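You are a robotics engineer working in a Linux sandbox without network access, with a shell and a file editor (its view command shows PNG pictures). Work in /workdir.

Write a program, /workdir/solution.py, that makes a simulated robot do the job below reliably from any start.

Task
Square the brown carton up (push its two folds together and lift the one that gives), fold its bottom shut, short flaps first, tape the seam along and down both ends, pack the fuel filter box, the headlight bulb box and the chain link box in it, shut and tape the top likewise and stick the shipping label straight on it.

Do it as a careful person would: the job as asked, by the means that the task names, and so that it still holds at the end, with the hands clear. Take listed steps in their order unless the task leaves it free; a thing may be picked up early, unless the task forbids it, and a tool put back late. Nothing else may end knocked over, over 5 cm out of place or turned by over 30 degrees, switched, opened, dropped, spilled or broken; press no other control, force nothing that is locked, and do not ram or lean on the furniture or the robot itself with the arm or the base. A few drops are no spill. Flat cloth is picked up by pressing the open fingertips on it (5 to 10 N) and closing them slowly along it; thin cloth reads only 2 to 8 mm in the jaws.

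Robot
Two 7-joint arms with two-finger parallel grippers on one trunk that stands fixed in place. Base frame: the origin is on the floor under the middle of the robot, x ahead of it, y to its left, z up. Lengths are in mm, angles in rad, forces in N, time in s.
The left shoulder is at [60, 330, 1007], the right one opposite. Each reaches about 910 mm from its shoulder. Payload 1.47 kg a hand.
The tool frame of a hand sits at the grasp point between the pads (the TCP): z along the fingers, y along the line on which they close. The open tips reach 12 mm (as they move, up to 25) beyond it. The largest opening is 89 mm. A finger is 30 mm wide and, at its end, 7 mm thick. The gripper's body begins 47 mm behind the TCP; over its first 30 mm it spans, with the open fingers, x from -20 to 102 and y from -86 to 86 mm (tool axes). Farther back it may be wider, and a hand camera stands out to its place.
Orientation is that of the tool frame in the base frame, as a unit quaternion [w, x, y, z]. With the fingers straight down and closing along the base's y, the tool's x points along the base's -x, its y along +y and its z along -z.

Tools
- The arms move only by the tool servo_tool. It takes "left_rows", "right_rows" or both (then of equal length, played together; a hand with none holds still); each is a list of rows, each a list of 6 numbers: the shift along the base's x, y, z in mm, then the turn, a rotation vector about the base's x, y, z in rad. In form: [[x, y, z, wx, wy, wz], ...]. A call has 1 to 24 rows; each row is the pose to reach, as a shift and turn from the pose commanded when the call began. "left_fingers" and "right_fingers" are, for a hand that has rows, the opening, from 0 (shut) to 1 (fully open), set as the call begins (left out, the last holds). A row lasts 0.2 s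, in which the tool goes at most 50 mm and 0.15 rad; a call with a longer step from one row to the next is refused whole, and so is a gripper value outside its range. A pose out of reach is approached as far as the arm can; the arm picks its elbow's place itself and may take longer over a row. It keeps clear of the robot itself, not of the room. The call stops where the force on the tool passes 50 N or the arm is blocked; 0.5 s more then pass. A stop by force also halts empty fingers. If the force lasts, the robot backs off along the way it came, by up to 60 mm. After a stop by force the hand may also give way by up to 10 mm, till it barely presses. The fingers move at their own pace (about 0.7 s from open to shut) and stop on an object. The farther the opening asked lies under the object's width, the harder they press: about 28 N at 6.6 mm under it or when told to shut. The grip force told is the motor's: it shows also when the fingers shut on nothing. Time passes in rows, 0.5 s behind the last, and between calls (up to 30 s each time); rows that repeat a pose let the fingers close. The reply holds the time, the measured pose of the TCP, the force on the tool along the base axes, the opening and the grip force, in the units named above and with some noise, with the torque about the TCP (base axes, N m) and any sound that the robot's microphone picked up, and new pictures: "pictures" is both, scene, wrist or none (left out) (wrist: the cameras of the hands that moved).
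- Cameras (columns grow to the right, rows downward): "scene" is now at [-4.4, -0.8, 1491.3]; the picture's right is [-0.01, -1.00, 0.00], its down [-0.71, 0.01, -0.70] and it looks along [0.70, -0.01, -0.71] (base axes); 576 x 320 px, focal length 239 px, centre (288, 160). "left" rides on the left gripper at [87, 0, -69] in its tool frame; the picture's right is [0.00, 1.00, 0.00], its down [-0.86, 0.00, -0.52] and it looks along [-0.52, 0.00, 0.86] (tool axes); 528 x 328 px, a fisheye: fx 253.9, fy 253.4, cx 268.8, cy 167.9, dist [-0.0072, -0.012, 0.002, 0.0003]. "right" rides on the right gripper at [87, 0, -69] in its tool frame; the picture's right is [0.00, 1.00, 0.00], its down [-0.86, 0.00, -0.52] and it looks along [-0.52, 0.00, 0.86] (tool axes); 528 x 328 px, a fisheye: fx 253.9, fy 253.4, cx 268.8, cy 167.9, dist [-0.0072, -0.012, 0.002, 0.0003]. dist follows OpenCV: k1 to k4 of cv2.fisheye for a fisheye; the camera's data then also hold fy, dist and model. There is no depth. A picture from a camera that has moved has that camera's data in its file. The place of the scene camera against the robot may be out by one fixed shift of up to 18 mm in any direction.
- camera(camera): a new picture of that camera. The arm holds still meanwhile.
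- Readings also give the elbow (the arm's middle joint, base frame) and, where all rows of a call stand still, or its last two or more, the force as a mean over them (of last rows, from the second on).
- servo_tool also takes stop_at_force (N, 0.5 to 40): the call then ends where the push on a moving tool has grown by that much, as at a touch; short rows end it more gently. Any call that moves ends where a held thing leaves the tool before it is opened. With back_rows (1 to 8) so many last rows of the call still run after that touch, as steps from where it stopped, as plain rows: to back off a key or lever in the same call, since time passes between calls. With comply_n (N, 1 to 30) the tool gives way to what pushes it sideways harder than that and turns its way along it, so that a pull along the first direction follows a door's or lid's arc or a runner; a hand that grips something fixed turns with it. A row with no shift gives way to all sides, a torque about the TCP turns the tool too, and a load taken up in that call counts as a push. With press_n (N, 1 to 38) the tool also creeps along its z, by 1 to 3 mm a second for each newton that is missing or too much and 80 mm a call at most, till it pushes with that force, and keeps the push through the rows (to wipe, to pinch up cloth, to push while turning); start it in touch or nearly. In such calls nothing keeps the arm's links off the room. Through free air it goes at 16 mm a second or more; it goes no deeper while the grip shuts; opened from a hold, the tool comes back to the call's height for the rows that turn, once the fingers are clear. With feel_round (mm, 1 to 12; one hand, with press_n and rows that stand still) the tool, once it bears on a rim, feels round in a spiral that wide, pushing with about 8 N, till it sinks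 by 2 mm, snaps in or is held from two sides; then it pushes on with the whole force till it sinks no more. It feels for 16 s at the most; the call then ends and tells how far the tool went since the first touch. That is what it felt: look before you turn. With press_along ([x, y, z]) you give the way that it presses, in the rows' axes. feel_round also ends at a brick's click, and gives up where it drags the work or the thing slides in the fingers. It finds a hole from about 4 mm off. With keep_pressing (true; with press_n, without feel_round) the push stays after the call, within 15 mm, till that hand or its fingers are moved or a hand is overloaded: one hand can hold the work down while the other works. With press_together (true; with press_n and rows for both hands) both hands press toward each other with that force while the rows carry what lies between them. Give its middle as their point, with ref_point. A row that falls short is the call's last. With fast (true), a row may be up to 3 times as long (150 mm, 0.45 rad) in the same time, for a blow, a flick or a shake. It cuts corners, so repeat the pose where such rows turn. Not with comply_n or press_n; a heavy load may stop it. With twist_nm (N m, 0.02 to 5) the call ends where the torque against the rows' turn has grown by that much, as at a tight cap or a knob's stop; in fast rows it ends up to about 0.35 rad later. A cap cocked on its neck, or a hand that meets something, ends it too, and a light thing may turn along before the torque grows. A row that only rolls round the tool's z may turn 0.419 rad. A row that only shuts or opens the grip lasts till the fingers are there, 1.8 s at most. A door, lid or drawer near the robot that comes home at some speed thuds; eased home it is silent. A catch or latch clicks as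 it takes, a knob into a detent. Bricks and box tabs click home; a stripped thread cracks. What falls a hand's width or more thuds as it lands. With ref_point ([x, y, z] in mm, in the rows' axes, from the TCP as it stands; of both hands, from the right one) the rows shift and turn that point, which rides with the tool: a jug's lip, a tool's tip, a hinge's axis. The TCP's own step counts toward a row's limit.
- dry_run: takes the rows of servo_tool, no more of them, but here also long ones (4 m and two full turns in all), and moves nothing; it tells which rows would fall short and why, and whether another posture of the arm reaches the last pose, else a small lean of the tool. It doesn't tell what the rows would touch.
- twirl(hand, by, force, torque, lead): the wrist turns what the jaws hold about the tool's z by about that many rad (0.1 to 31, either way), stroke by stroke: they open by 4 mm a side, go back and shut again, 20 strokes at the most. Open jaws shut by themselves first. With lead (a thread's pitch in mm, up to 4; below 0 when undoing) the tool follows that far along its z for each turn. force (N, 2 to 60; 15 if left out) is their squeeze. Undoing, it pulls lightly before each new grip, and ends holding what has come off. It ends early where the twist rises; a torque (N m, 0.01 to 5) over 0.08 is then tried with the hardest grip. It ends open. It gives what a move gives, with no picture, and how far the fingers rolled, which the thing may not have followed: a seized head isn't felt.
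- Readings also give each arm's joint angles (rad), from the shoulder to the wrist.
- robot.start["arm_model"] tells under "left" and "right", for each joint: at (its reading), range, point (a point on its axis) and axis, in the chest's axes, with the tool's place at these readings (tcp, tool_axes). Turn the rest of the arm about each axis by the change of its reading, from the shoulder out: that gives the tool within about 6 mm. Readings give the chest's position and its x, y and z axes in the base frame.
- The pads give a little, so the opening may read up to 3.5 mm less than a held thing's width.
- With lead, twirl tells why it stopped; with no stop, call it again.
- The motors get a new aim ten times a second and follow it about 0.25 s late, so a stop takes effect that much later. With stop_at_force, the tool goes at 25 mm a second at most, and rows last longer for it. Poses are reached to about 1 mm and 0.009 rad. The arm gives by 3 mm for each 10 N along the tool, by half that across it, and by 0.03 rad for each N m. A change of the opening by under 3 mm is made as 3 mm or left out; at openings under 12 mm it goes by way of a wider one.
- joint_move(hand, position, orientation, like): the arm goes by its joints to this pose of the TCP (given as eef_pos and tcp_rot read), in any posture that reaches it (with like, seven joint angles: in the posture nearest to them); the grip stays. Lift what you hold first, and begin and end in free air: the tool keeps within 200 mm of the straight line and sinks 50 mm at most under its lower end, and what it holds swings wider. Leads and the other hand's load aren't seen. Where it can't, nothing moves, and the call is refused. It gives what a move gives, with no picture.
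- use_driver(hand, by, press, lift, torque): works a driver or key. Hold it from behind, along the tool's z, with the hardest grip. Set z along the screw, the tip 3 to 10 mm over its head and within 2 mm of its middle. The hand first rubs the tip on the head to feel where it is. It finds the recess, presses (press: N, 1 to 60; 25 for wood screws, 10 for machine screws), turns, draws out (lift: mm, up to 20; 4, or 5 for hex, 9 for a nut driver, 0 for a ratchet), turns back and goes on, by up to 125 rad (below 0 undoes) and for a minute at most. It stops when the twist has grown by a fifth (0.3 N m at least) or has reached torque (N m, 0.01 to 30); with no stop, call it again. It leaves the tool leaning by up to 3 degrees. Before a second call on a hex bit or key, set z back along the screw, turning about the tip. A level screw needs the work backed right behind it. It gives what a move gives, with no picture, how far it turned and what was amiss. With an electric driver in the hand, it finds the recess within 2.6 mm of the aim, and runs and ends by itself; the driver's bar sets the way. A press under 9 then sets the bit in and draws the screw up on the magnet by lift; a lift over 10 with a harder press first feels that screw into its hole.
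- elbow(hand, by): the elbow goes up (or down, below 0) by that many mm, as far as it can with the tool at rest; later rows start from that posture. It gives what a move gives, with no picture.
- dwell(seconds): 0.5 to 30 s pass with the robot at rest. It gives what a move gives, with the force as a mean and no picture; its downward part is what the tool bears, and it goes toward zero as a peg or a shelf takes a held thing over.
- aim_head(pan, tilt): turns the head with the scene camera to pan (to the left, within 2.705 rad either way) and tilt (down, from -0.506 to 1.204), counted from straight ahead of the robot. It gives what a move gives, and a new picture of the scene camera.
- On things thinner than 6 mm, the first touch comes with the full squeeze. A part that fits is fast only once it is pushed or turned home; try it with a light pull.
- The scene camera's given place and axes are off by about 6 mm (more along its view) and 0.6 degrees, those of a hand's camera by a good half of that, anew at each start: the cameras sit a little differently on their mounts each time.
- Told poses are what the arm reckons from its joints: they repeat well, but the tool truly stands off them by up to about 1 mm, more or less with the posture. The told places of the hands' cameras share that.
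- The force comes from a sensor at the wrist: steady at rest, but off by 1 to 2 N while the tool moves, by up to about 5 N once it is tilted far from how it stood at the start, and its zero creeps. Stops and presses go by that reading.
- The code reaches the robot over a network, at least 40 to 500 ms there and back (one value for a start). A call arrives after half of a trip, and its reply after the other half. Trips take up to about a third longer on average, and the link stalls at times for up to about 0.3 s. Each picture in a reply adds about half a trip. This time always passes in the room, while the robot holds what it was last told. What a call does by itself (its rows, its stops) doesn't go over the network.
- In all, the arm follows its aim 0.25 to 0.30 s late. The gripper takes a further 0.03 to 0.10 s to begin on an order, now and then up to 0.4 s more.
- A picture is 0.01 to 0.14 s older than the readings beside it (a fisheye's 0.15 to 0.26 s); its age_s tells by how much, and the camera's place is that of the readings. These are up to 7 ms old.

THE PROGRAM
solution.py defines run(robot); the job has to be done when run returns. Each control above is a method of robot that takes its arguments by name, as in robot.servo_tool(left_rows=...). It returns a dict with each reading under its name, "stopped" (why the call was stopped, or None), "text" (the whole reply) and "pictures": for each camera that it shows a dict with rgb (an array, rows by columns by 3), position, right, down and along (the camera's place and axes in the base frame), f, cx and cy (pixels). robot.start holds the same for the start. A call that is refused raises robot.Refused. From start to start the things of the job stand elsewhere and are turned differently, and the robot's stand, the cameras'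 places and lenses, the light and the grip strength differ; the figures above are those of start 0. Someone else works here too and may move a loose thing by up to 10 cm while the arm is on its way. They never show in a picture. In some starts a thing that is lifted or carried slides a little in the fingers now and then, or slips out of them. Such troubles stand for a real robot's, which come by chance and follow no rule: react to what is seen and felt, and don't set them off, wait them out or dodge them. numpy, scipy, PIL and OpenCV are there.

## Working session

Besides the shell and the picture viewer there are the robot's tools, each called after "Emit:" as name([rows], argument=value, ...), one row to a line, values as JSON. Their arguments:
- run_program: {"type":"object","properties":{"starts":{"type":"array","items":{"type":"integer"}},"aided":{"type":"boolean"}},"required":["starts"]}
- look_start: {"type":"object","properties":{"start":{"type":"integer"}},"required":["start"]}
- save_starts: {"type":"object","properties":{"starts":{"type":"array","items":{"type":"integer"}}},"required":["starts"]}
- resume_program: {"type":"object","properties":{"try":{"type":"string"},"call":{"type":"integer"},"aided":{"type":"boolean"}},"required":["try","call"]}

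Start 0 reads:
clock: 0.0
left_eef_pos: [432.8, 164.2, 1076.6]
left_tcp_rot: [0.002, 0.0, 1.0, 0.0]
left_force: [0.0, 0.0, 0.0]
left_ft_torque: [0.0, 0.0, 0.0]
left_finger_gap: 88.9
left_gripper_force: 0.0
left_joint angles: [0.756, -0.255, -0.291, 1.981, -0.075, 1.403, -2.655]
left_elbow: [52.0, 358.1, 1303.0]
right_eef_pos: [369.8, -127.9, 1130.1]
right_tcp_rot: [0.0, -0.001, 1.0, 0.0]
right_force: [0.0, 0.0, 0.0]
right_ft_torque: [0.0, 0.0, 0.0]
right_finger_gap: 88.9
right_gripper_force: 0.1
right_joint angles: [0.981, -0.365, -0.312, 1.915, -0.11, 1.574, -2.456]
right_elbow: [40.9, -387.0, 1299.1]
chest position: [0.0, 0.2, 1007.0]
chest axes: [[1.0, 0.0, 0.0], [0.0, 1.0, 0.0], [0.0, 0.0, 1.0]]
head pan, tilt: [-0.007, 0.794]
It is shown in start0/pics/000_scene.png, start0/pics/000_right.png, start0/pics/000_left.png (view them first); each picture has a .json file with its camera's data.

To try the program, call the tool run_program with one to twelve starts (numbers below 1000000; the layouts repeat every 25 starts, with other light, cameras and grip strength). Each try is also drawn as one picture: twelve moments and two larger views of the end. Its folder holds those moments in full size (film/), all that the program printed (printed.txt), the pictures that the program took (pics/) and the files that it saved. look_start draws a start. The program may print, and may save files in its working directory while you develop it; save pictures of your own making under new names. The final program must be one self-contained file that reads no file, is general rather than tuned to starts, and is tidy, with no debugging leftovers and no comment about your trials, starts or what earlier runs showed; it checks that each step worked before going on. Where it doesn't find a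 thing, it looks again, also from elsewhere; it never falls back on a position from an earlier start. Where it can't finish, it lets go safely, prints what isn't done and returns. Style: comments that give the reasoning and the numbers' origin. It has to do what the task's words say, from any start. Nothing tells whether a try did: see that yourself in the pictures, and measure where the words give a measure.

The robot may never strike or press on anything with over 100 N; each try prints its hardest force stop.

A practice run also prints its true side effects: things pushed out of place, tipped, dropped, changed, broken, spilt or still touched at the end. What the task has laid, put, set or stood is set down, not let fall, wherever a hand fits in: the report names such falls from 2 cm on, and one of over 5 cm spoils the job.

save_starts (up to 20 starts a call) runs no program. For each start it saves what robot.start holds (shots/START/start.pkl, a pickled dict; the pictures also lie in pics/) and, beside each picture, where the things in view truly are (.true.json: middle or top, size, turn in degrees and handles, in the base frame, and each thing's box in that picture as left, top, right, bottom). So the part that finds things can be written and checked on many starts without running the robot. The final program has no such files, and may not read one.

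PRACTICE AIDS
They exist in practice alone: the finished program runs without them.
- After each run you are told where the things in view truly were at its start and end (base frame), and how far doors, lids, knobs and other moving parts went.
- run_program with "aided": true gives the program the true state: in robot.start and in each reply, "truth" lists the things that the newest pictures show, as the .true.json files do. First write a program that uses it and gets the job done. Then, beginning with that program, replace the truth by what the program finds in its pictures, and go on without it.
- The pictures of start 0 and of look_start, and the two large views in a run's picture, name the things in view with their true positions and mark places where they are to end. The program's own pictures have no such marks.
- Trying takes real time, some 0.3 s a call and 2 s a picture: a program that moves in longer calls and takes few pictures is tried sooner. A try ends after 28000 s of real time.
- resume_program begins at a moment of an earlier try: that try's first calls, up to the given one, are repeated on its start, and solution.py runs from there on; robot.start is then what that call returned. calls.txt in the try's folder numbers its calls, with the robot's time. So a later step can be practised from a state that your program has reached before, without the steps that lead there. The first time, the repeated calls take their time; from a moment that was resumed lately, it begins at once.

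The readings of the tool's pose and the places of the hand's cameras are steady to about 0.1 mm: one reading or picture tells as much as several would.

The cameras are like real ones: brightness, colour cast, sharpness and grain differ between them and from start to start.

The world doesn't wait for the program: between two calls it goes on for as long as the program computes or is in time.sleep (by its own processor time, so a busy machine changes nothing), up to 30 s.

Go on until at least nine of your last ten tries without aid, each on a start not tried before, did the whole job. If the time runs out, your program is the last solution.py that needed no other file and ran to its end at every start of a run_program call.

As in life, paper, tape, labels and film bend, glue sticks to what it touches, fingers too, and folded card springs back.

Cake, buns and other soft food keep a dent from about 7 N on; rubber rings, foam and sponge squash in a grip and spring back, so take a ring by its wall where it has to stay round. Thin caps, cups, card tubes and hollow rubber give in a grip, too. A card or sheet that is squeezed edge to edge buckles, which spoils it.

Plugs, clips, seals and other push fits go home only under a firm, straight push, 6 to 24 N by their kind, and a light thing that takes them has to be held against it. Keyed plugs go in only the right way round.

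```bash
cd /workdir; ls -laR . | head -50; cat start0/pics/*.json; nproc; free -g; python3 -c "import cv2, scipy, numpy, sys; print(cv2.__version__, scipy.__version__, numpy.__version__, sys.version)"; pip list 2>/dev/null
```

```text
.:
total 16
drwxr-xr-x  4 agent agent 4096 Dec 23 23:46 .
drwxr-xr-x 22 root  root  4096 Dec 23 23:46 ..
drwxr-xr-x  2 agent agent 4096 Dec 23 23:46 pics
drwxr-xr-x  3 agent agent 4096 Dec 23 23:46 start0

./pics:
total 8
drwxr-xr-x 2 agent agent 4096 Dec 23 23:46 .
drwxr-xr-x 4 agent agent 4096 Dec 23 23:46 ..

./start0:
total 12
drwxr-xr-x 3 agent agent 4096 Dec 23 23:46 .
drwxr-xr-x 4 agent agent 4096 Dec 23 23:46 ..
drwxr-xr-x 2 agent agent 4096 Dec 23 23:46 pics

./start0/pics:
total 820
drwxr-xr-x 2 agent agent   4096 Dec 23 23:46 .
drwxr-xr-x 3 agent agent   4096 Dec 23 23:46 ..
-rw-r--r-- 1 agent agent    261 Jan  1  1970 000_left.json
-rw-r--r-- 1 agent agent 260977 Jan  1  1970 000_left.png
-rw-r--r-- 1 agent agent    269 Jan  1  1970 000_right.json
-rw-r--r-- 1 agent agent 246520 Jan  1  1970 000_right.png
-rw-r--r-- 1 agent agent    192 Jan  1  1970 000_scene.json
-rw-r--r-- 1 agent agent 304299 Jan  1  1970 000_scene.png
{"position": [345.5, 163.6, 1145.0], "right": [0.0001, 1.0, 0.0001], "down": [0.8543, -0.0, 0.5197], "along": [0.5197, 0.0, -0.8543], "f": 253.9, "cx": 268.8, "cy": 167.9, "fy": 253.4, "dist": [-0.0072, -0.012, 0.002, 0.0003], "model": "fisheye", "age_s": 0.18}{"position": [283.4, -128.2, 1199.3], "right": [-0.0015, 1.0, -0.0004], "down": [0.8562, 0.0015, 0.5166], "along": [0.5166, 0.0005, -0.8562], "f": 253.9, "cx": 268.8, "cy": 167.9, "fy": 253.4, "dist": [-0.0072, -0.012, 0.002, 0.0003], "model": "fisheye", "age_s": 0.19}{"position": [-4.4, -0.8, 1491.3], "right": [-0.0074, -1.0, 0.0], "down": [-0.7135, 0.0053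, -0.7006], "along": [0.7006, -0.0052, -0.7135], "f": 239.2, "cx": 288.0, "cy": 160.0, "age_s": 0.019}2
               total        used        free      shared  buff/cache   available
Mem:               3           0           3           0           0           3
Swap:              0           0           0
4.12.0 1.16.1 2.3.5 3.13.15 (main, Aug  5 2026, 12:25:43) [GCC 15.3.0]
```

View /workdir/start0/pics/000_scene.png

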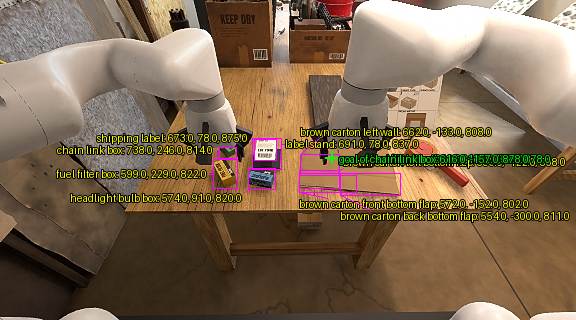

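View /workdir/start0/pics/000_left.png

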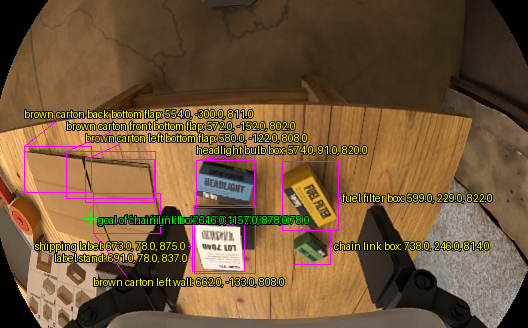

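View /workdir/start0/pics/000_right.png

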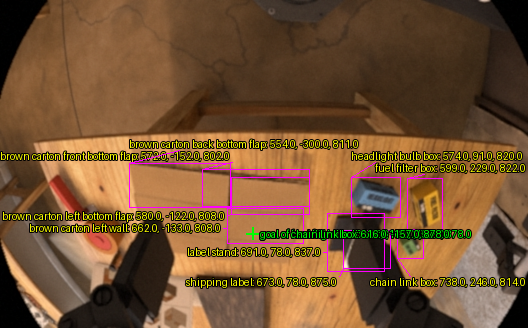

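Emit:
save_starts(starts=[0,1,2,3,4,5,6,7,8,9,10,11,12,13,14,15,16,17,18,19])

```text
shots/0: start.pkl, pics/000_scene.true.json, pics/000_right.true.json, pics/000_left.true.json
shots/1: start.pkl, pics/000_scene.true.json, pics/000_right.true.json, pics/000_left.true.json
shots/2: start.pkl, pics/000_scene.true.json, pics/000_right.true.json, pics/000_left.true.json
shots/3: start.pkl, pics/000_scene.true.json, pics/000_right.true.json, pics/000_left.true.json
shots/4: start.pkl, pics/000_scene.true.json, pics/000_right.true.json, pics/000_left.true.json
shots/5: start.pkl, pics/000_scene.true.json, pics/000_right.true.json, pics/000_left.true.json
shots/6: start.pkl, pics/000_scene.true.json, pics/000_right.true.json, pics/000_left.true.json
shots/7: start.pkl, pics/000_scene.true.json, pics/000_right.true.json, pics/000_left.true.json
shots/8: start.pkl, pics/000_scene.true.json, pics/000_right.true.json, pics/000_left.true.json
shots/9: start.pkl, pics/000_scene.true.json, pics/000_right.true.json, pics/000_left.true.json
shots/10: start.pkl, pics/000_scene.true.json, pics/000_right.true.json, pics/000_left.true.json
shots/11: start.pkl, pics/000_scene.true.json, pics/000_right.true.json, pics/000_left.true.json
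shots/12: start.pkl, pics/000_scene.true.json, pics/000_right.true.json, pics/000_left.true.json
shots/13: start.pkl, pics/000_scene.true.json, pics/000_right.true.json, pics/000_left.true.json
shots/14: start.pkl, pics/000_scene.true.json, pics/000_right.true.json, pics/000_left.true.json
shots/15: start.pkl, pics/000_scene.true.json, pics/000_right.true.json, pics/000_left.true.json
shots/16: start.pkl, pics/000_scene.true.json, pics/000_right.true.json, pics/000_left.true.json
shots/17: start.pkl, pics/000_scene.true.json, pics/000_right.true.json, pics/000_left.true.json
shots/18: start.pkl, pics/000_scene.true.json, pics/000_right.true.json, pics/000_left.true.json
shots/19: start.pkl, pics/000_scene.true.json, pics/000_right.true.json, pics/000_left.true.json
```

Emit:
look_start(start=1)

```text
clock: 0.0
left_eef_pos: [375.4, 111.7, 1132.4]
left_tcp_rot: [0.0, 0.0, 1.0, 0.001]
left_force: [0.0, 0.0, 0.0]
left_ft_torque: [0.0, 0.0, 0.0]
left_finger_gap: 88.9
left_gripper_force: 0.0
left_joint angles: [0.892, -0.305, -0.23, 1.868, -0.07, 1.571, -2.468]
left_elbow: [45.0, 368.1, 1302.2]
right_eef_pos: [358.2, -158.5, 1094.0]
right_tcp_rot: [0.0, 0.0, 1.0, 0.0]
right_force: [0.0, 0.0, 0.0]
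right_ft_torque: [0.0, 0.0, 0.0]
right_finger_gap: 88.9
right_gripper_force: 0.0
right_joint angles: [1.119, -0.513, -0.442, 2.103, -0.211, 1.51, -2.4]
right_elbow: [35.0, -431.9, 1286.0]
chest position: [-0.0, 0.0, 1007.1]
chest axes: [[1.0, 0.0, 0.0], [0.0, 1.0, 0.0], [0.0, 0.0, 1.0]]
head pan, tilt: [-0.101, 0.881]
pictures: runs/002_start1/pics/000_scene.png, runs/002_start1/pics/000_right.png, runs/002_start1/pics/000_left.png
```

```bash
cd /workdir; cat shots/0/pics/000_scene.true.json; echo; cat shots/0/pics/000_right.true.json; echo; python3 -c "
import pickle
d=pickle.load(open('shots/0/start.pkl','rb'))
for k,v in d.items():
    if k!='pictures': print(k,v)
for k,v in d['pictures'].items():
    print(k,{a:b for a,b in v.items() if a!='rgb'})
"; ls shots/0/pics
```

```text
{"time_s": 0.0, "things": [{"name": "fuel filter box", "centre": [599.0, 229.0, 822.0], "size": [100.0, 50.0, 45.0], "yaw": 31.0, "tilt": 0, "foot_top_z": [800.0, 845.0], "box": [213, 159, 237, 188]}, {"name": "brown carton inside", "top": [616.0, -157.0, 878.0], "size": [198.0, 138.0], "yaw": -97.0}, {"name": "headlight bulb box", "centre": [574.0, 91.0, 820.0], "size": [85.0, 45.0, 40.0], "yaw": 75.0, "tilt": 0, "foot_top_z": [800.0, 840.0], "box": [248, 168, 275, 189]}, {"name": "chain link box", "centre": [738.0, 246.0, 814.0], "size": [65.0, 40.0, 28.0], "yaw": -139.0, "tilt": 0, "foot_top_z": [800.0, 828.0], "box": [219, 147, 236, 158]}, {"name": "shipping label", "centre": [673.0, 78.0, 875.0], "size": [76.0, 114.0, 0.0], "yaw": -91.0, "tilt": 0, "foot_top_z": [874.0, 876.0], "box": [254, 139, 276, 160]}, {"name": "label stand", "centre": [691.0, 78.0, 837.0], "size": [110.0, 110.0, 75.0], "yaw": -91.0, "tilt": 0, "foot_top_z": [800.0, 875.0], "box": [252, 138, 281, 169]}, {"name": "brown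 carton left bottom flap", "centre": [580.0, -122.0, 808.0], "handles": [[547.0, -142.0, 809.0]], "moves": "turns", "axis": [-0.13, -0.99, 0.03], "pivot": [618.0, -127.0, 808.0], "now": 0.0, "shut_open": [90.0, 0.0], "box": [299, 170, 339, 188]}, {"name": "brown carton front bottom flap", "centre": [572.0, -152.0, 802.0], "handles": [[547.0, -114.0, 802.0]], "moves": "turns", "axis": [0.13, 0.99, 0.0], "pivot": [610.0, -156.0, 802.0], "now": 0.0, "shut_open": [90.0, 0.0], "box": [299, 175, 356, 192]}, {"name": "brown carton back bottom flap", "centre": [554.0, -300.0, 811.0], "handles": [[520.0, -330.0, 811.0]], "moves": "turns", "axis": [-0.13, -0.99, 0.0], "pivot": [591.0, -305.0, 811.0], "now": 0.0, "shut_open": [90.0, 0.0], "box": [340, 173, 400, 195]}, {"name": "brown carton left wall", "centre": [662.0, -133.0, 808.0], "moves": "turns", "axis": [-0.99, 0.13, 0.0], "pivot": [652.0, -207.0, 809.0], "now": 2.0, "shut_open": [90.0, 0.0], "box": [300, 154, 339, 173]}]}
{"time_s": 0.0, "things": [{"name": "fuel filter box", "centre": [599.0, 229.0, 822.0], "size": [100.0, 50.0, 45.0], "yaw": 31.0, "tilt": 0, "foot_top_z": [800.0, 845.0], "box": [407, 178, 442, 230]}, {"name": "brown carton inside", "top": [616.0, -157.0, 878.0], "size": [198.0, 138.0], "yaw": -97.0}, {"name": "headlight bulb box", "centre": [574.0, 91.0, 820.0], "size": [85.0, 45.0, 40.0], "yaw": 75.0, "tilt": 0, "foot_top_z": [800.0, 840.0], "box": [351, 177, 400, 217]}, {"name": "chain link box", "centre": [738.0, 246.0, 814.0], "size": [65.0, 40.0, 28.0], "yaw": -139.0, "tilt": 0, "foot_top_z": [800.0, 828.0], "box": [397, 229, 423, 258]}, {"name": "shipping label", "centre": [673.0, 78.0, 875.0], "size": [76.0, 114.0, 0.0], "yaw": -91.0, "tilt": 0, "foot_top_z": [874.0, 876.0], "box": [343, 230, 390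, 268]}, {"name": "label stand", "centre": [691.0, 78.0, 837.0], "size": [110.0, 110.0, 75.0], "yaw": -91.0, "tilt": 0, "foot_top_z": [800.0, 875.0], "box": [327, 213, 384, 271]}, {"name": "brown carton left bottom flap", "centre": [580.0, -122.0, 808.0], "handles": [[547.0, -142.0, 809.0]], "moves": "turns", "axis": [-0.13, -0.99, 0.03], "pivot": [618.0, -127.0, 808.0], "now": 0.0, "shut_open": [90.0, 0.0], "box": [231, 177, 309, 214]}, {"name": "brown carton front bottom flap", "centre": [572.0, -152.0, 802.0], "handles": [[547.0, -114.0, 802.0]], "moves": "turns", "axis": [0.13, 0.99, 0.0], "pivot": [610.0, -156.0, 802.0], "now": 0.0, "shut_open": [90.0, 0.0], "box": [202, 169, 309, 206]}, {"name": "brown carton back bottom flap", "centre": [554.0, -300.0, 811.0], "handles": [[520.0, -330.0, 811.0]], "moves": "turns", "axis": [-0.13, -0.99, 0.0], "pivot": [591.0, -305.0, 811.0], "now": 0.0, "shut_open": [90.0, 0.0], "box": [129, 163, 230, 207]}, {"name": "brown carton left wall", "centre": [662.0, -133.0, 808.0], "moves": "turns", "axis": [-0.99, 0.13, 0.0], "pivot": [652.0, -207.0, 809.0], "now": 2.0, "shut_open": [90.0, 0.0], "box": [227, 208, 303, 243]}]}
stopped None
text clock: 0.0
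left_eef_pos: [432.8, 164.2, 1076.6]
left_tcp_rot: [0.002, 0.0, 1.0, 0.0]
left_force: [0.0, 0.0, 0.0]
left_ft_torque: [0.0, 0.0, 0.0]
left_finger_gap: 88.9
left_gripper_force: 0.0
left_joint angles: [0.756, -0.255, -0.291, 1.981, -0.075, 1.403, -2.655]
left_elbow: [52.0, 358.1, 1303.0]
right_eef_pos: [369.8, -127.9, 1130.1]
right_tcp_rot: [0.0, -0.001, 1.0, 0.0]
right_force: [0.0, 0.0, 0.0]
right_ft_torque: [0.0, 0.0, 0.0]
right_finger_gap: 88.9
right_gripper_force: 0.1
right_joint angles: [0.981, -0.365, -0.312, 1.915, -0.11, 1.574, -2.456]
right_elbow: [40.9, -387.0, 1299.1]
chest position: [0.0, 0.2, 1007.0]
chest axes: [[1.0, 0.0, 0.0], [0.0, 1.0, 0.0], [0.0, 0.0, 1.0]]
head pan, tilt: [-0.007, 0.794]
clock 0.0
left_eef_pos [432.8, 164.2, 1076.6]
left_tcp_rot [0.002, 0.0, 1.0, 0.0]
left_force [0.0, 0.0, 0.0]
left_ft_torque [0.0, 0.0, 0.0]
left_finger_gap 88.9
left_gripper_force 0.0
left_joint angles [0.756, -0.255, -0.291, 1.981, -0.075, 1.403, -2.655]
left_elbow [52.0, 358.1, 1303.0]
right_eef_pos [369.8, -127.9, 1130.1]
right_tcp_rot [0.0, -0.001, 1.0, 0.0]
right_force [0.0, 0.0, 0.0]
right_ft_torque [0.0, 0.0, 0.0]
right_finger_gap 88.9
right_gripper_force 0.1
right_joint angles [0.981, -0.365, -0.312, 1.915, -0.11, 1.574, -2.456]
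right_elbow [40.9, -387.0, 1299.1]
chest position [0.0, 0.2, 1007.0]
chest axes [[1.0, 0.0, 0.0], [0.0, 1.0, 0.0], [0.0, 0.0, 1.0]]
head pan, tilt [-0.007, 0.794]
arm_model {'left': {'at': [0.75643, -0.25552, -0.29182, 1.98165, -0.07557, 1.40237, -2.65465], 'range': [[-3.05433, 3.05433], [-2.02458, 2.05949], [-3.05433, 3.05433], [-0.05236, 3.15905], [-3.05433, 3.05433], [-1.65806, 3.10669], [-3.05433, 3.05433]], 'point': [[60.0, 330.0, 0.0], [60.0, 330.0, 0.0], [6.1, 380.8, 283.5], [51.9, 358.4, 296.2], [364.6, 199.8, 316.1], [364.6, 199.8, 316.1], [432.1, 164.3, 219.4]], 'axis': [[0.0, 0.0, -1.0], [0.6863, 0.7273, 0.0], [0.1838, -0.1734, -0.9675], [0.4549, 0.8876, -0.0727], [-0.8723, 0.4605, 0.1645], [0.4671, 0.8842, 0.0018], [-0.0037, -0.0001, 1.0]], 'slides': [False, False, False, False, False, False, False], 'tcp': [432.7, 164.3, 69.6], 'tool_axes': [[-1.0, -0.0008, -0.0037], [-0.0008, 1.0, 0.0001], [0.0037, 0.0001, -1.0]]}, 'right': {'at': [0.98088, -0.36408, -0.31172, 1.91515, -0.10978, 1.57464, -2.45568], 'range': [[-3.05433, 3.05433], [-2.02458, 2.05949], [-3.05433, 3.05433], [-0.05236, 3.15905], [-3.05433, 3.05433], [-1.65806, 3.10669], [-3.05433, 3.05433]], 'point': [[60.0, -330.0, 0.0], [60.0, -330.0, 0.0], [1.9, -416.7, 273.8], [41.3, -386.9, 291.6], [311.0, -176.1, 369.9], [311.0, -176.1, 369.9], [369.7, -127.9, 272.9]], 'axis': [[0.0, 0.0, 1.0], [-0.831, 0.5563, 0.0], [-0.1981, -0.296, 0.9344], [-0.6316, 0.7676, 0.1092], [0.7725, 0.6351, 0.0037], [-0.6351, 0.7725, -0.0004], [0.0002, -0.0004, -1.0]], 'slides': [False, False, False, False, False, False, False], 'tcp': [369.8, -127.9, 123.1], 'tool_axes': [[-1.0, -0.0022, -0.0001], [-0.0022, 1.0, -0.0004], [0.0002, -0.0004, -1.0]]}}
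scene {'position': array([-4.4000e+00, -8.0000e-01,  1.4913e+03]), 'right': array([-0.0074, -1.    ,  0.    ]), 'down': array([-0.7135,  0.0053, -0.7006]), 'along': array([ 0.7006, -0.0052, -0.7135]), 'f': 239.2, 'cx': 288.0, 'cy': 160.0, 'age_s': 0.019}
right {'position': array([ 283.4, -128.2, 1199.3]), 'right': array([-1.5e-03,  1.0e+00, -4.0e-04]), 'down': array([0.8562, 0.0015, 0.5166]), 'along': array([ 5.166e-01,  5.000e-04, -8.562e-01]), 'f': 253.9, 'cx': 268.8, 'cy': 167.9, 'fy': 253.4, 'dist': array([-0.0072, -0.012 ,  0.002 ,  0.0003]), 'model': 'fisheye', 'age_s': 0.19}
left {'position': array([ 345.5,  163.6, 1145. ]), 'right': array([1.e-04, 1.e+00, 1.e-04]), 'down': array([ 0.8543, -0.    ,  0.5197]), 'along': array([ 0.5197,  0.    , -0.8543]), 'f': 253.9, 'cx': 268.8, 'cy': 167.9, 'fy': 253.4, 'dist': array([-0.0072, -0.012 ,  0.002 ,  0.0003]), 'model': 'fisheye', 'age_s': 0.18}
000_left.json
000_left.png
000_left.true.json
000_right.json
000_right.png
000_right.true.json
000_scene.json
000_scene.png
000_scene.true.json
```

Emit:
save_starts(starts=[20,21,22,23,24])

```text
shots/20: start.pkl, pics/000_scene.true.json, pics/000_right.true.json, pics/000_left.true.json
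shots/21: start.pkl, pics/000_scene.true.json, pics/000_right.true.json, pics/000_left.true.json
shots/22: start.pkl, pics/000_scene.true.json, pics/000_right.true.json, pics/000_left.true.json
shots/23: start.pkl, pics/000_scene.true.json, pics/000_right.true.json, pics/000_left.true.json
shots/24: start.pkl, pics/000_scene.true.json, pics/000_right.true.json, pics/000_left.true.json
```

```bash
cd /workdir; mkdir -p tmp tools; python3 -c "
from PIL import Image
ims=[Image.open(f'shots/{i}/pics/000_scene.png') for i in range(12)]
W,H=ims[0].size
m=Image.new('RGB',(W*3,H*4))
for i,im in enumerate(ims): m.paste(im,((i%3)*W,(i//3)*H))
m.save('tmp/m1.png')
im=ims[0].crop((140,40,500,240)).resize((1440,800),Image.LANCZOS); im.save('tmp/s0.png')
"
python3 - <<'E'
import json,glob
for s in range(25):
    th={}
    for c in ['scene','left','right']:
        for t in json.load(open(f'/workdir/shots/{s}/pics/000_{c}.true.json'))['things']:
            th[t['name']]=t
    print('START',s)
    if s<6:
      for n,t in th.items():
        t.pop('box',None); t.pop('name')
        print('  ',n,t)
    else: print(list(th))
E
```

```text
START 0
   fuel filter box {'centre': [599.0, 229.0, 822.0], 'size': [100.0, 50.0, 45.0], 'yaw': 31.0, 'tilt': 0, 'foot_top_z': [800.0, 845.0]}
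   brown carton inside {'top': [616.0, -157.0, 878.0], 'size': [198.0, 138.0], 'yaw': -97.0}
   headlight bulb box {'centre': [574.0, 91.0, 820.0], 'size': [85.0, 45.0, 40.0], 'yaw': 75.0, 'tilt': 0, 'foot_top_z': [800.0, 840.0]}
   chain link box {'centre': [738.0, 246.0, 814.0], 'size': [65.0, 40.0, 28.0], 'yaw': -139.0, 'tilt': 0, 'foot_top_z': [800.0, 828.0]}
   shipping label {'centre': [673.0, 78.0, 875.0], 'size': [76.0, 114.0, 0.0], 'yaw': -91.0, 'tilt': 0, 'foot_top_z': [874.0, 876.0]}
   label stand {'centre': [691.0, 78.0, 837.0], 'size': [110.0, 110.0, 75.0], 'yaw': -91.0, 'tilt': 0, 'foot_top_z': [800.0, 875.0]}
   brown carton left bottom flap {'centre': [580.0, -122.0, 808.0], 'handles': [[547.0, -142.0, 809.0]], 'moves': 'turns', 'axis': [-0.13, -0.99, 0.03], 'pivot': [618.0, -127.0, 808.0], 'now': 0.0, 'shut_open': [90.0, 0.0]}
   brown carton front bottom flap {'centre': [572.0, -152.0, 802.0], 'handles': [[547.0, -114.0, 802.0]], 'moves': 'turns', 'axis': [0.13, 0.99, 0.0], 'pivot': [610.0, -156.0, 802.0], 'now': 0.0, 'shut_open': [90.0, 0.0]}
   brown carton back bottom flap {'centre': [554.0, -300.0, 811.0], 'handles': [[520.0, -330.0, 811.0]], 'moves': 'turns', 'axis': [-0.13, -0.99, 0.0], 'pivot': [591.0, -305.0, 811.0], 'now': 0.0, 'shut_open': [90.0, 0.0]}
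   brown carton left wall {'centre': [662.0, -133.0, 808.0], 'moves': 'turns', 'axis': [-0.99, 0.13, 0.0], 'pivot': [652.0, -207.0, 809.0], 'now': 2.0, 'shut_open': [90.0, 0.0]}
START 1
   fuel filter box {'centre': [482.0, 37.0, 822.0], 'size': [100.0, 50.0, 45.0], 'yaw': -139.0, 'tilt': 0, 'foot_top_z': [800.0, 845.0]}
   brown carton inside {'top': [558.0, -157.0, 878.0], 'size': [198.0, 138.0], 'yaw': -115.0}
   headlight bulb box {'centre': [470.0, 201.0, 820.0], 'size': [85.0, 45.0, 40.0], 'yaw': -16.0, 'tilt': 0, 'foot_top_z': [800.0, 840.0]}
   chain link box {'centre': [681.0, 206.0, 814.0], 'size': [65.0, 40.0, 28.0], 'yaw': -151.0, 'tilt': 0, 'foot_top_z': [800.0, 828.0]}
   shipping label {'centre': [655.0, 67.0, 875.0], 'size': [76.0, 114.0, 0.0], 'yaw': -78.0, 'tilt': 0, 'foot_top_z': [874.0, 876.0]}
   brown carton back bottom flap {'centre': [454.0, -274.0, 811.0], 'handles': [[413.0, -292.0, 811.0]], 'moves': 'turns', 'axis': [-0.42, -0.91, 0.0], 'pivot': [489.0, -290.0, 811.0], 'now': 0.0, 'shut_open': [90.0, 0.0]}
   brown carton front bottom flap {'centre': [517.0, -138.0, 802.0], 'handles': [[505.0, -95.0, 802.0]], 'moves': 'turns', 'axis': [0.42, 0.91, 0.0], 'pivot': [552.0, -154.0, 802.0], 'now': 0.0, 'shut_open': [90.0, 0.0]}
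   brown carton left bottom flap {'centre': [534.0, -112.0, 808.0], 'handles': [[497.0, -121.0, 809.0]], 'moves': 'turns', 'axis': [-0.42, -0.91, 0.03], 'pivot': [568.0, -128.0, 808.0], 'now': 0.0, 'shut_open': [90.0, 0.0]}
   brown carton back wall {'centre': [533.0, -310.0, 811.0], 'moves': 'turns', 'axis': [-0.91, 0.42, 0.0], 'pivot': [489.0, -406.0, 809.0], 'now': 178.0, 'shut_open': [90.0, 0.0]}
   brown carton left wall {'centre': [608.0, -147.0, 808.0], 'moves': 'turns', 'axis': [-0.91, 0.42, 0.0], 'pivot': [577.0, -215.0, 809.0], 'now': 2.0, 'shut_open': [90.0, 0.0]}
   brown carton back top flap {'centre': [611.0, -347.0, 811.0], 'handles': [[638.0, -359.0, 811.0]], 'moves': 'turns', 'axis': [0.42, 0.91, 0.0], 'pivot': [576.0, -330.0, 811.0], 'now': 0.0, 'shut_open': [90.0, 0.0]}
   label stand {'centre': [673.0, 71.0, 837.0], 'size': [110.0, 110.0, 75.0], 'yaw': -78.0, 'tilt': 0, 'foot_top_z': [800.0, 875.0]}
   brown carton left top flap {'centre': [683.0, -182.0, 808.0], 'handles': [[710.0, -194.0, 808.0]], 'moves': 'turns', 'axis': [0.42, 0.91, -0.03], 'pivot': [649.0, -166.0, 808.0], 'now': 0.0, 'shut_open': [90.0, 0.0]}
   brown carton front top flap {'centre': [674.0, -211.0, 802.0], 'handles': [[701.0, -223.0, 802.0]], 'moves': 'turns', 'axis': [-0.42, -0.91, 0.0], 'pivot': [639.0, -194.0, 802.0], 'now': 0.0, 'shut_open': [90.0, 0.0]}
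START 2
   brown carton {'centre': [550.0, -185.0, 802.0], 'size': [210.0, 96.0, 4.0], 'yaw': -90.0, 'tilt': 0, 'foot_top_z': [800.0, 803.0]}
   fuel filter box {'centre': [477.0, 179.0, 822.0], 'size': [100.0, 50.0, 45.0], 'yaw': -147.0, 'tilt': 0, 'foot_top_z': [800.0, 845.0]}
   brown carton inside {'top': [508.0, -185.0, 878.0], 'size': [198.0, 138.0], 'yaw': -90.0}
   headlight bulb box {'centre': [433.0, 63.0, 820.0], 'size': [85.0, 45.0, 40.0], 'yaw': -59.0, 'tilt': 0, 'foot_top_z': [800.0, 840.0]}
   chain link box {'centre': [627.0, 164.0, 814.0], 'size': [65.0, 40.0, 28.0], 'yaw': -51.0, 'tilt': 0, 'foot_top_z': [800.0, 828.0]}
   shipping label {'centre': [622.0, 40.0, 875.0], 'size': [76.0, 114.0, 0.0], 'yaw': -90.0, 'tilt': 0, 'foot_top_z': [874.0, 876.0]}
   brown carton left bottom flap {'centre': [468.0, -155.0, 808.0], 'handles': [[438.0, -179.0, 809.0]], 'moves': 'turns', 'axis': [0.0, -1.0, 0.03], 'pivot': [506.0, -155.0, 808.0], 'now': 0.0, 'shut_open': [90.0, 0.0]}
   brown carton front bottom flap {'centre': [464.0, -185.0, 802.0], 'handles': [[434.0, -151.0, 802.0]], 'moves': 'turns', 'axis': [0.0, 1.0, 0.0], 'pivot': [502.0, -185.0, 802.0], 'now': 0.0, 'shut_open': [90.0, 0.0]}
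   brown carton back bottom flap {'centre': [464.0, -335.0, 811.0], 'handles': [[434.0, -369.0, 811.0]], 'moves': 'turns', 'axis': [0.0, -1.0, 0.0], 'pivot': [502.0, -335.0, 811.0], 'now': 0.0, 'shut_open': [90.0, 0.0]}
   brown carton left wall {'centre': [550.0, -155.0, 808.0], 'moves': 'turns', 'axis': [-1.0, 0.0, 0.0], 'pivot': [550.0, -230.0, 809.0], 'now': 2.0, 'shut_open': [90.0, 0.0]}
   brown carton back wall {'centre': [550.0, -335.0, 811.0], 'moves': 'turns', 'axis': [-1.0, 0.0, 0.0], 'pivot': [550.0, -440.0, 809.0], 'now': 178.0, 'shut_open': [90.0, 0.0]}
   brown carton left top flap {'centre': [632.0, -155.0, 808.0], 'handles': [[662.0, -155.0, 808.0]], 'moves': 'turns', 'axis': [0.0, 1.0, -0.03], 'pivot': [594.0, -155.0, 808.0], 'now': 0.0, 'shut_open': [90.0, 0.0]}
   label stand {'centre': [640.0, 40.0, 837.0], 'size': [110.0, 110.0, 75.0], 'yaw': -90.0, 'tilt': 0, 'foot_top_z': [800.0, 875.0]}
   brown carton front top flap {'centre': [636.0, -185.0, 802.0], 'handles': [[666.0, -185.0, 802.0]], 'moves': 'turns', 'axis': [0.0, -1.0, 0.0], 'pivot': [598.0, -185.0, 802.0], 'now': 0.0, 'shut_open': [90.0, 0.0]}
   brown carton back top flap {'centre': [636.0, -335.0, 811.0], 'handles': [[666.0, -335.0, 811.0]], 'moves': 'turns', 'axis': [0.0, 1.0, 0.0], 'pivot': [598.0, -335.0, 811.0], 'now': 0.0, 'shut_open': [90.0, 0.0]}
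START 3
   fuel filter box {'centre': [561.0, -47.0, 822.0], 'size': [100.0, 50.0, 45.0], 'yaw': 6.0, 'tilt': 0, 'foot_top_z': [800.0, 845.0]}
   brown carton inside {'top': [641.0, -180.0, 878.0], 'size': [198.0, 138.0], 'yaw': -93.0}
   headlight bulb box {'centre': [510.0, 111.0, 820.0], 'size': [85.0, 45.0, 40.0], 'yaw': 143.0, 'tilt': 0, 'foot_top_z': [800.0, 840.0]}
   chain link box {'centre': [615.0, 76.0, 814.0], 'size': [65.0, 40.0, 28.0], 'yaw': 151.0, 'tilt': 0, 'foot_top_z': [800.0, 828.0]}
   shipping label {'centre': [719.0, 104.0, 875.0], 'size': [76.0, 114.0, 0.0], 'yaw': -88.0, 'tilt': 0, 'foot_top_z': [874.0, 876.0]}
   brown carton front bottom flap {'centre': [596.0, -177.0, 802.0], 'handles': [[569.0, -142.0, 802.0]], 'moves': 'turns', 'axis': [0.06, 1.0, 0.0], 'pivot': [635.0, -179.0, 802.0], 'now': 0.0, 'shut_open': [90.0, 0.0]}
   brown carton back bottom flap {'centre': [588.0, -327.0, 811.0], 'handles': [[556.0, -359.0, 811.0]], 'moves': 'turns', 'axis': [-0.06, -1.0, 0.0], 'pivot': [626.0, -329.0, 811.0], 'now': 0.0, 'shut_open': [90.0, 0.0]}
   brown carton left bottom flap {'centre': [602.0, -147.0, 808.0], 'handles': [[571.0, -170.0, 809.0]], 'moves': 'turns', 'axis': [-0.06, -1.0, 0.03], 'pivot': [640.0, -150.0, 808.0], 'now': 0.0, 'shut_open': [90.0, 0.0]}
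START 4
   fuel filter box {'centre': [557.0, 306.0, 822.0], 'size': [100.0, 50.0, 45.0], 'yaw': -136.0, 'tilt': 0, 'foot_top_z': [800.0, 845.0]}
   brown carton inside {'top': [548.0, -104.0, 878.0], 'size': [198.0, 138.0], 'yaw': -117.0}
   headlight bulb box {'centre': [463.0, 43.0, 820.0], 'size': [85.0, 45.0, 40.0], 'yaw': -10.0, 'tilt': 0, 'foot_top_z': [800.0, 840.0]}
   chain link box {'centre': [549.0, 84.0, 814.0], 'size': [65.0, 40.0, 28.0], 'yaw': 83.0, 'tilt': 0, 'foot_top_z': [800.0, 828.0]}
   shipping label {'centre': [646.0, 83.0, 875.0], 'size': [76.0, 114.0, 0.0], 'yaw': -71.0, 'tilt': 0, 'foot_top_z': [874.0, 876.0]}
   brown carton back bottom flap {'centre': [440.0, -217.0, 811.0], 'handles': [[398.0, -234.0, 811.0]], 'moves': 'turns', 'axis': [-0.46, -0.89, 0.0], 'pivot': [474.0, -235.0, 811.0], 'now': 0.0, 'shut_open': [90.0, 0.0]}
   brown carton right bottom flap {'centre': [430.0, -246.0, 804.0], 'handles': [[415.0, -211.0, 804.0]], 'moves': 'turns', 'axis': [0.46, 0.89, -0.03], 'pivot': [464.0, -263.0, 804.0], 'now': -0.0, 'shut_open': [90.0, 0.0]}
   brown carton back wall {'centre': [517.0, -257.0, 811.0], 'moves': 'turns', 'axis': [-0.89, 0.46, 0.0], 'pivot': [469.0, -350.0, 809.0], 'now': 178.0, 'shut_open': [90.0, 0.0]}
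   brown carton left bottom flap {'centre': [526.0, -59.0, 808.0], 'handles': [[489.0, -67.0, 809.0]], 'moves': 'turns', 'axis': [-0.46, -0.89, 0.03], 'pivot': [560.0, -76.0, 808.0], 'now': 0.0, 'shut_open': [90.0, 0.0]}
   brown carton front bottom flap {'centre': [509.0, -84.0, 802.0], 'handles': [[498.0, -40.0, 802.0]], 'moves': 'turns', 'axis': [0.46, 0.89, 0.0], 'pivot': [543.0, -101.0, 802.0], 'now': 0.0, 'shut_open': [90.0, 0.0]}
   label stand {'centre': [663.0, 89.0, 837.0], 'size': [110.0, 110.0, 75.0], 'yaw': -71.0, 'tilt': 0, 'foot_top_z': [800.0, 875.0]}
   brown carton left wall {'centre': [600.0, -97.0, 808.0], 'moves': 'turns', 'axis': [-0.89, 0.46, 0.0], 'pivot': [565.0, -163.0, 809.0], 'now': 2.0, 'shut_open': [90.0, 0.0]}
   brown carton back top flap {'centre': [594.0, -296.0, 811.0], 'handles': [[621.0, -310.0, 811.0]], 'moves': 'turns', 'axis': [0.46, 0.89, 0.0], 'pivot': [560.0, -279.0, 811.0], 'now': 0.0, 'shut_open': [90.0, 0.0]}
   brown carton front top flap {'centre': [663.0, -163.0, 802.0], 'handles': [[689.0, -177.0, 802.0]], 'moves': 'turns', 'axis': [-0.46, -0.89, 0.0], 'pivot': [629.0, -145.0, 802.0], 'now': 0.0, 'shut_open': [90.0, 0.0]}
START 5
   fuel filter box {'centre': [438.0, -33.0, 822.0], 'size': [100.0, 50.0, 45.0], 'yaw': -86.0, 'tilt': 0, 'foot_top_z': [800.0, 845.0]}
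   brown carton inside {'top': [552.0, -222.0, 878.0], 'size': [198.0, 138.0], 'yaw': -103.0}
   headlight bulb box {'centre': [535.0, 8.0, 820.0], 'size': [85.0, 45.0, 40.0], 'yaw': 92.0, 'tilt': 0, 'foot_top_z': [800.0, 840.0]}
   chain link box {'centre': [520.0, 163.0, 814.0], 'size': [65.0, 40.0, 28.0], 'yaw': -2.0, 'tilt': 0, 'foot_top_z': [800.0, 828.0]}
   shipping label {'centre': [651.0, 123.0, 875.0], 'size': [76.0, 114.0, 0.0], 'yaw': -110.0, 'tilt': 0, 'foot_top_z': [874.0, 876.0]}
   brown carton back bottom flap {'centre': [476.0, -359.0, 811.0], 'handles': [[440.0, -386.0, 811.0]], 'moves': 'turns', 'axis': [-0.22, -0.98, 0.0], 'pivot': [514.0, -367.0, 811.0], 'now': 0.0, 'shut_open': [90.0, 0.0]}
   brown carton front bottom flap {'centre': [509.0, -213.0, 802.0], 'handles': [[487.0, -173.0, 802.0]], 'moves': 'turns', 'axis': [0.22, 0.98, 0.0], 'pivot': [546.0, -221.0, 802.0], 'now': 0.0, 'shut_open': [90.0, 0.0]}
   brown carton left bottom flap {'centre': [519.0, -184.0, 808.0], 'handles': [[485.0, -201.0, 809.0]], 'moves': 'turns', 'axis': [-0.22, -0.98, 0.03], 'pivot': [557.0, -193.0, 808.0], 'now': 0.0, 'shut_open': [90.0, 0.0]}
   brown carton back wall {'centre': [561.0, -378.0, 811.0], 'moves': 'turns', 'axis': [-0.98, 0.22, 0.0], 'pivot': [538.0, -480.0, 809.0], 'now': 178.0, 'shut_open': [90.0, 0.0]}
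   brown carton left wall {'centre': [600.0, -202.0, 808.0], 'moves': 'turns', 'axis': [-0.98, 0.22, 0.0], 'pivot': [584.0, -275.0, 809.0], 'now': 2.0, 'shut_open': [90.0, 0.0]}
   brown carton left top flap {'centre': [680.0, -220.0, 808.0], 'handles': [[709.0, -227.0, 808.0]], 'moves': 'turns', 'axis': [0.22, 0.98, -0.03], 'pivot': [643.0, -212.0, 808.0], 'now': 0.0, 'shut_open': [90.0, 0.0]}
   brown carton back top flap {'centre': [645.0, -397.0, 811.0], 'handles': [[674.0, -403.0, 811.0]], 'moves': 'turns', 'axis': [0.22, 0.98, 0.0], 'pivot': [608.0, -388.0, 811.0], 'now': 0.0, 'shut_open': [90.0, 0.0]}
   brown carton front top flap {'centre': [678.0, -250.0, 802.0], 'handles': [[707.0, -257.0, 802.0]], 'moves': 'turns', 'axis': [-0.22, -0.98, 0.0], 'pivot': [640.0, -242.0, 802.0], 'now': 0.0, 'shut_open': [90.0, 0.0]}
   label stand {'centre': [668.0, 117.0, 837.0], 'size': [110.0, 110.0, 75.0], 'yaw': -110.0, 'tilt': 0, 'foot_top_z': [800.0, 875.0]}
START 6
['brown carton', 'fuel filter box', 'brown carton inside', 'headlight bulb box', 'chain link box', 'shipping label', 'brown carton left wall', 'brown carton left bottom flap', 'brown carton front bottom flap', 'brown carton back wall', 'brown carton back bottom flap', 'brown carton left top flap', 'brown carton front top flap', 'label stand', 'brown carton back top flap', 'red tape gun']
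START 7
['brown carton', 'fuel filter box', 'brown carton inside', 'headlight bulb box', 'chain link box', 'shipping label', 'brown carton left bottom flap', 'brown carton front bottom flap', 'brown carton back bottom flap', 'brown carton left wall', 'brown carton back wall']
START 8
['brown carton', 'fuel filter box', 'brown carton inside', 'headlight bulb box', 'chain link box', 'shipping label', 'brown carton back bottom flap', 'brown carton front bottom flap', 'brown carton left bottom flap', 'brown carton back wall', 'brown carton left wall', 'brown carton back top flap', 'brown carton front top flap', 'brown carton left top flap', 'red tape gun', 'label stand']
START 9
['brown carton', 'fuel filter box', 'brown carton inside', 'headlight bulb box', 'chain link box', 'shipping label', 'brown carton back bottom flap', 'brown carton back wall', 'brown carton front bottom flap', 'brown carton left bottom flap', 'brown carton left wall', 'brown carton back top flap', 'brown carton front top flap', 'brown carton left top flap', 'label stand', 'red tape gun']
START 10
['brown carton', 'fuel filter box', 'brown carton inside', 'headlight bulb box', 'chain link box', 'shipping label', 'brown carton back bottom flap', 'brown carton back wall', 'brown carton front bottom flap', 'brown carton left bottom flap', 'brown carton left wall', 'brown carton back top flap', 'brown carton front top flap', 'brown carton left top flap']
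START 11
['fuel filter box', 'brown carton inside', 'headlight bulb box', 'chain link box', 'shipping label', 'brown carton left bottom flap', 'brown carton front bottom flap', 'brown carton back bottom flap', 'brown carton left wall', 'brown carton back wall', 'brown carton left top flap', 'brown carton front top flap', 'brown carton back top flap']
START 12
['brown carton', 'fuel filter box', 'brown carton inside', 'headlight bulb box', 'chain link box', 'shipping label', 'label stand', 'brown carton left bottom flap', 'brown carton front bottom flap', 'brown carton left wall', 'brown carton back bottom flap', 'brown carton left top flap']
START 13
['brown carton', 'fuel filter box', 'brown carton inside', 'headlight bulb box', 'chain link box', 'shipping label', 'brown carton back bottom flap', 'brown carton front bottom flap', 'brown carton left bottom flap', 'brown carton back wall', 'brown carton left wall', 'brown carton back top flap', 'brown carton front top flap', 'brown carton left top flap', 'red tape gun', 'label stand']
START 14
['fuel filter box', 'brown carton inside', 'headlight bulb box', 'chain link box', 'shipping label', 'brown carton left bottom flap', 'brown carton front bottom flap', 'brown carton back bottom flap', 'brown carton left wall']
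START 15
['brown carton', 'fuel filter box', 'brown carton inside', 'headlight bulb box', 'chain link box', 'shipping label', 'brown carton left bottom flap', 'brown carton front bottom flap', 'brown carton left wall', 'label stand', 'brown carton back bottom flap', 'brown carton left top flap', 'brown carton front top flap', 'brown carton back wall']
START 16
['brown carton', 'fuel filter box', 'brown carton inside', 'headlight bulb box', 'chain link box', 'shipping label', 'brown carton back bottom flap', 'brown carton front bottom flap', 'brown carton left bottom flap', 'brown carton back wall', 'brown carton left wall', 'brown carton left top flap', 'brown carton back top flap', 'brown carton front top flap']
START 17
['brown carton', 'fuel filter box', 'brown carton inside', 'headlight bulb box', 'chain link box', 'shipping label', 'brown carton back bottom flap', 'brown carton front bottom flap', 'brown carton back wall', 'brown carton left bottom flap', 'brown carton left wall', 'brown carton back top flap', 'brown carton front top flap', 'brown carton left top flap']
START 18
['brown carton', 'fuel filter box', 'brown carton inside', 'headlight bulb box', 'chain link box', 'shipping label', 'brown carton back bottom flap', 'brown carton front bottom flap', 'brown carton back wall', 'brown carton left bottom flap', 'brown carton left wall', 'brown carton back top flap', 'label stand', 'brown carton front top flap', 'brown carton left top flap']
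START 19
['fuel filter box', 'brown carton inside', 'headlight bulb box', 'chain link box', 'shipping label', 'brown carton back top flap', 'brown carton back wall', 'brown carton back bottom flap', 'brown carton front top flap', 'label stand', 'brown carton left top flap', 'brown carton left wall', 'brown carton front bottom flap', 'brown carton left bottom flap']
START 20
['brown carton', 'fuel filter box', 'brown carton inside', 'headlight bulb box', 'chain link box', 'shipping label', 'brown carton front bottom flap', 'brown carton left bottom flap', 'brown carton back bottom flap', 'brown carton left wall', 'brown carton back wall', 'label stand', 'brown carton left top flap', 'brown carton front top flap', 'brown carton back top flap']
START 21
['brown carton', 'fuel filter box', 'brown carton inside', 'headlight bulb box', 'chain link box', 'shipping label', 'label stand', 'brown carton left bottom flap', 'brown carton front bottom flap', 'brown carton back bottom flap', 'brown carton left wall', 'brown carton back wall', 'brown carton left top flap', 'brown carton front top flap', 'brown carton back top flap']
START 22
['brown carton', 'fuel filter box', 'brown carton inside', 'headlight bulb box', 'chain link box', 'shipping label', 'brown carton left bottom flap', 'brown carton front bottom flap', 'brown carton back bottom flap', 'brown carton left wall', 'brown carton back wall', 'label stand', 'brown carton left top flap', 'brown carton front top flap', 'brown carton back top flap']
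START 23
['brown carton', 'fuel filter box', 'brown carton inside', 'headlight bulb box', 'chain link box', 'shipping label', 'brown carton back bottom flap', 'brown carton front bottom flap', 'brown carton left bottom flap', 'brown carton back wall', 'brown carton left wall', 'brown carton back top flap', 'brown carton left top flap', 'brown carton front top flap', 'red tape gun', 'label stand']
START 24
['brown carton', 'fuel filter box', 'brown carton inside', 'headlight bulb box', 'chain link box', 'shipping label', 'label stand', 'brown carton front bottom flap', 'brown carton left bottom flap', 'brown carton back bottom flap', 'brown carton left wall', 'brown carton back wall', 'brown carton left top flap', 'brown carton front top flap', 'brown carton back top flap']
```

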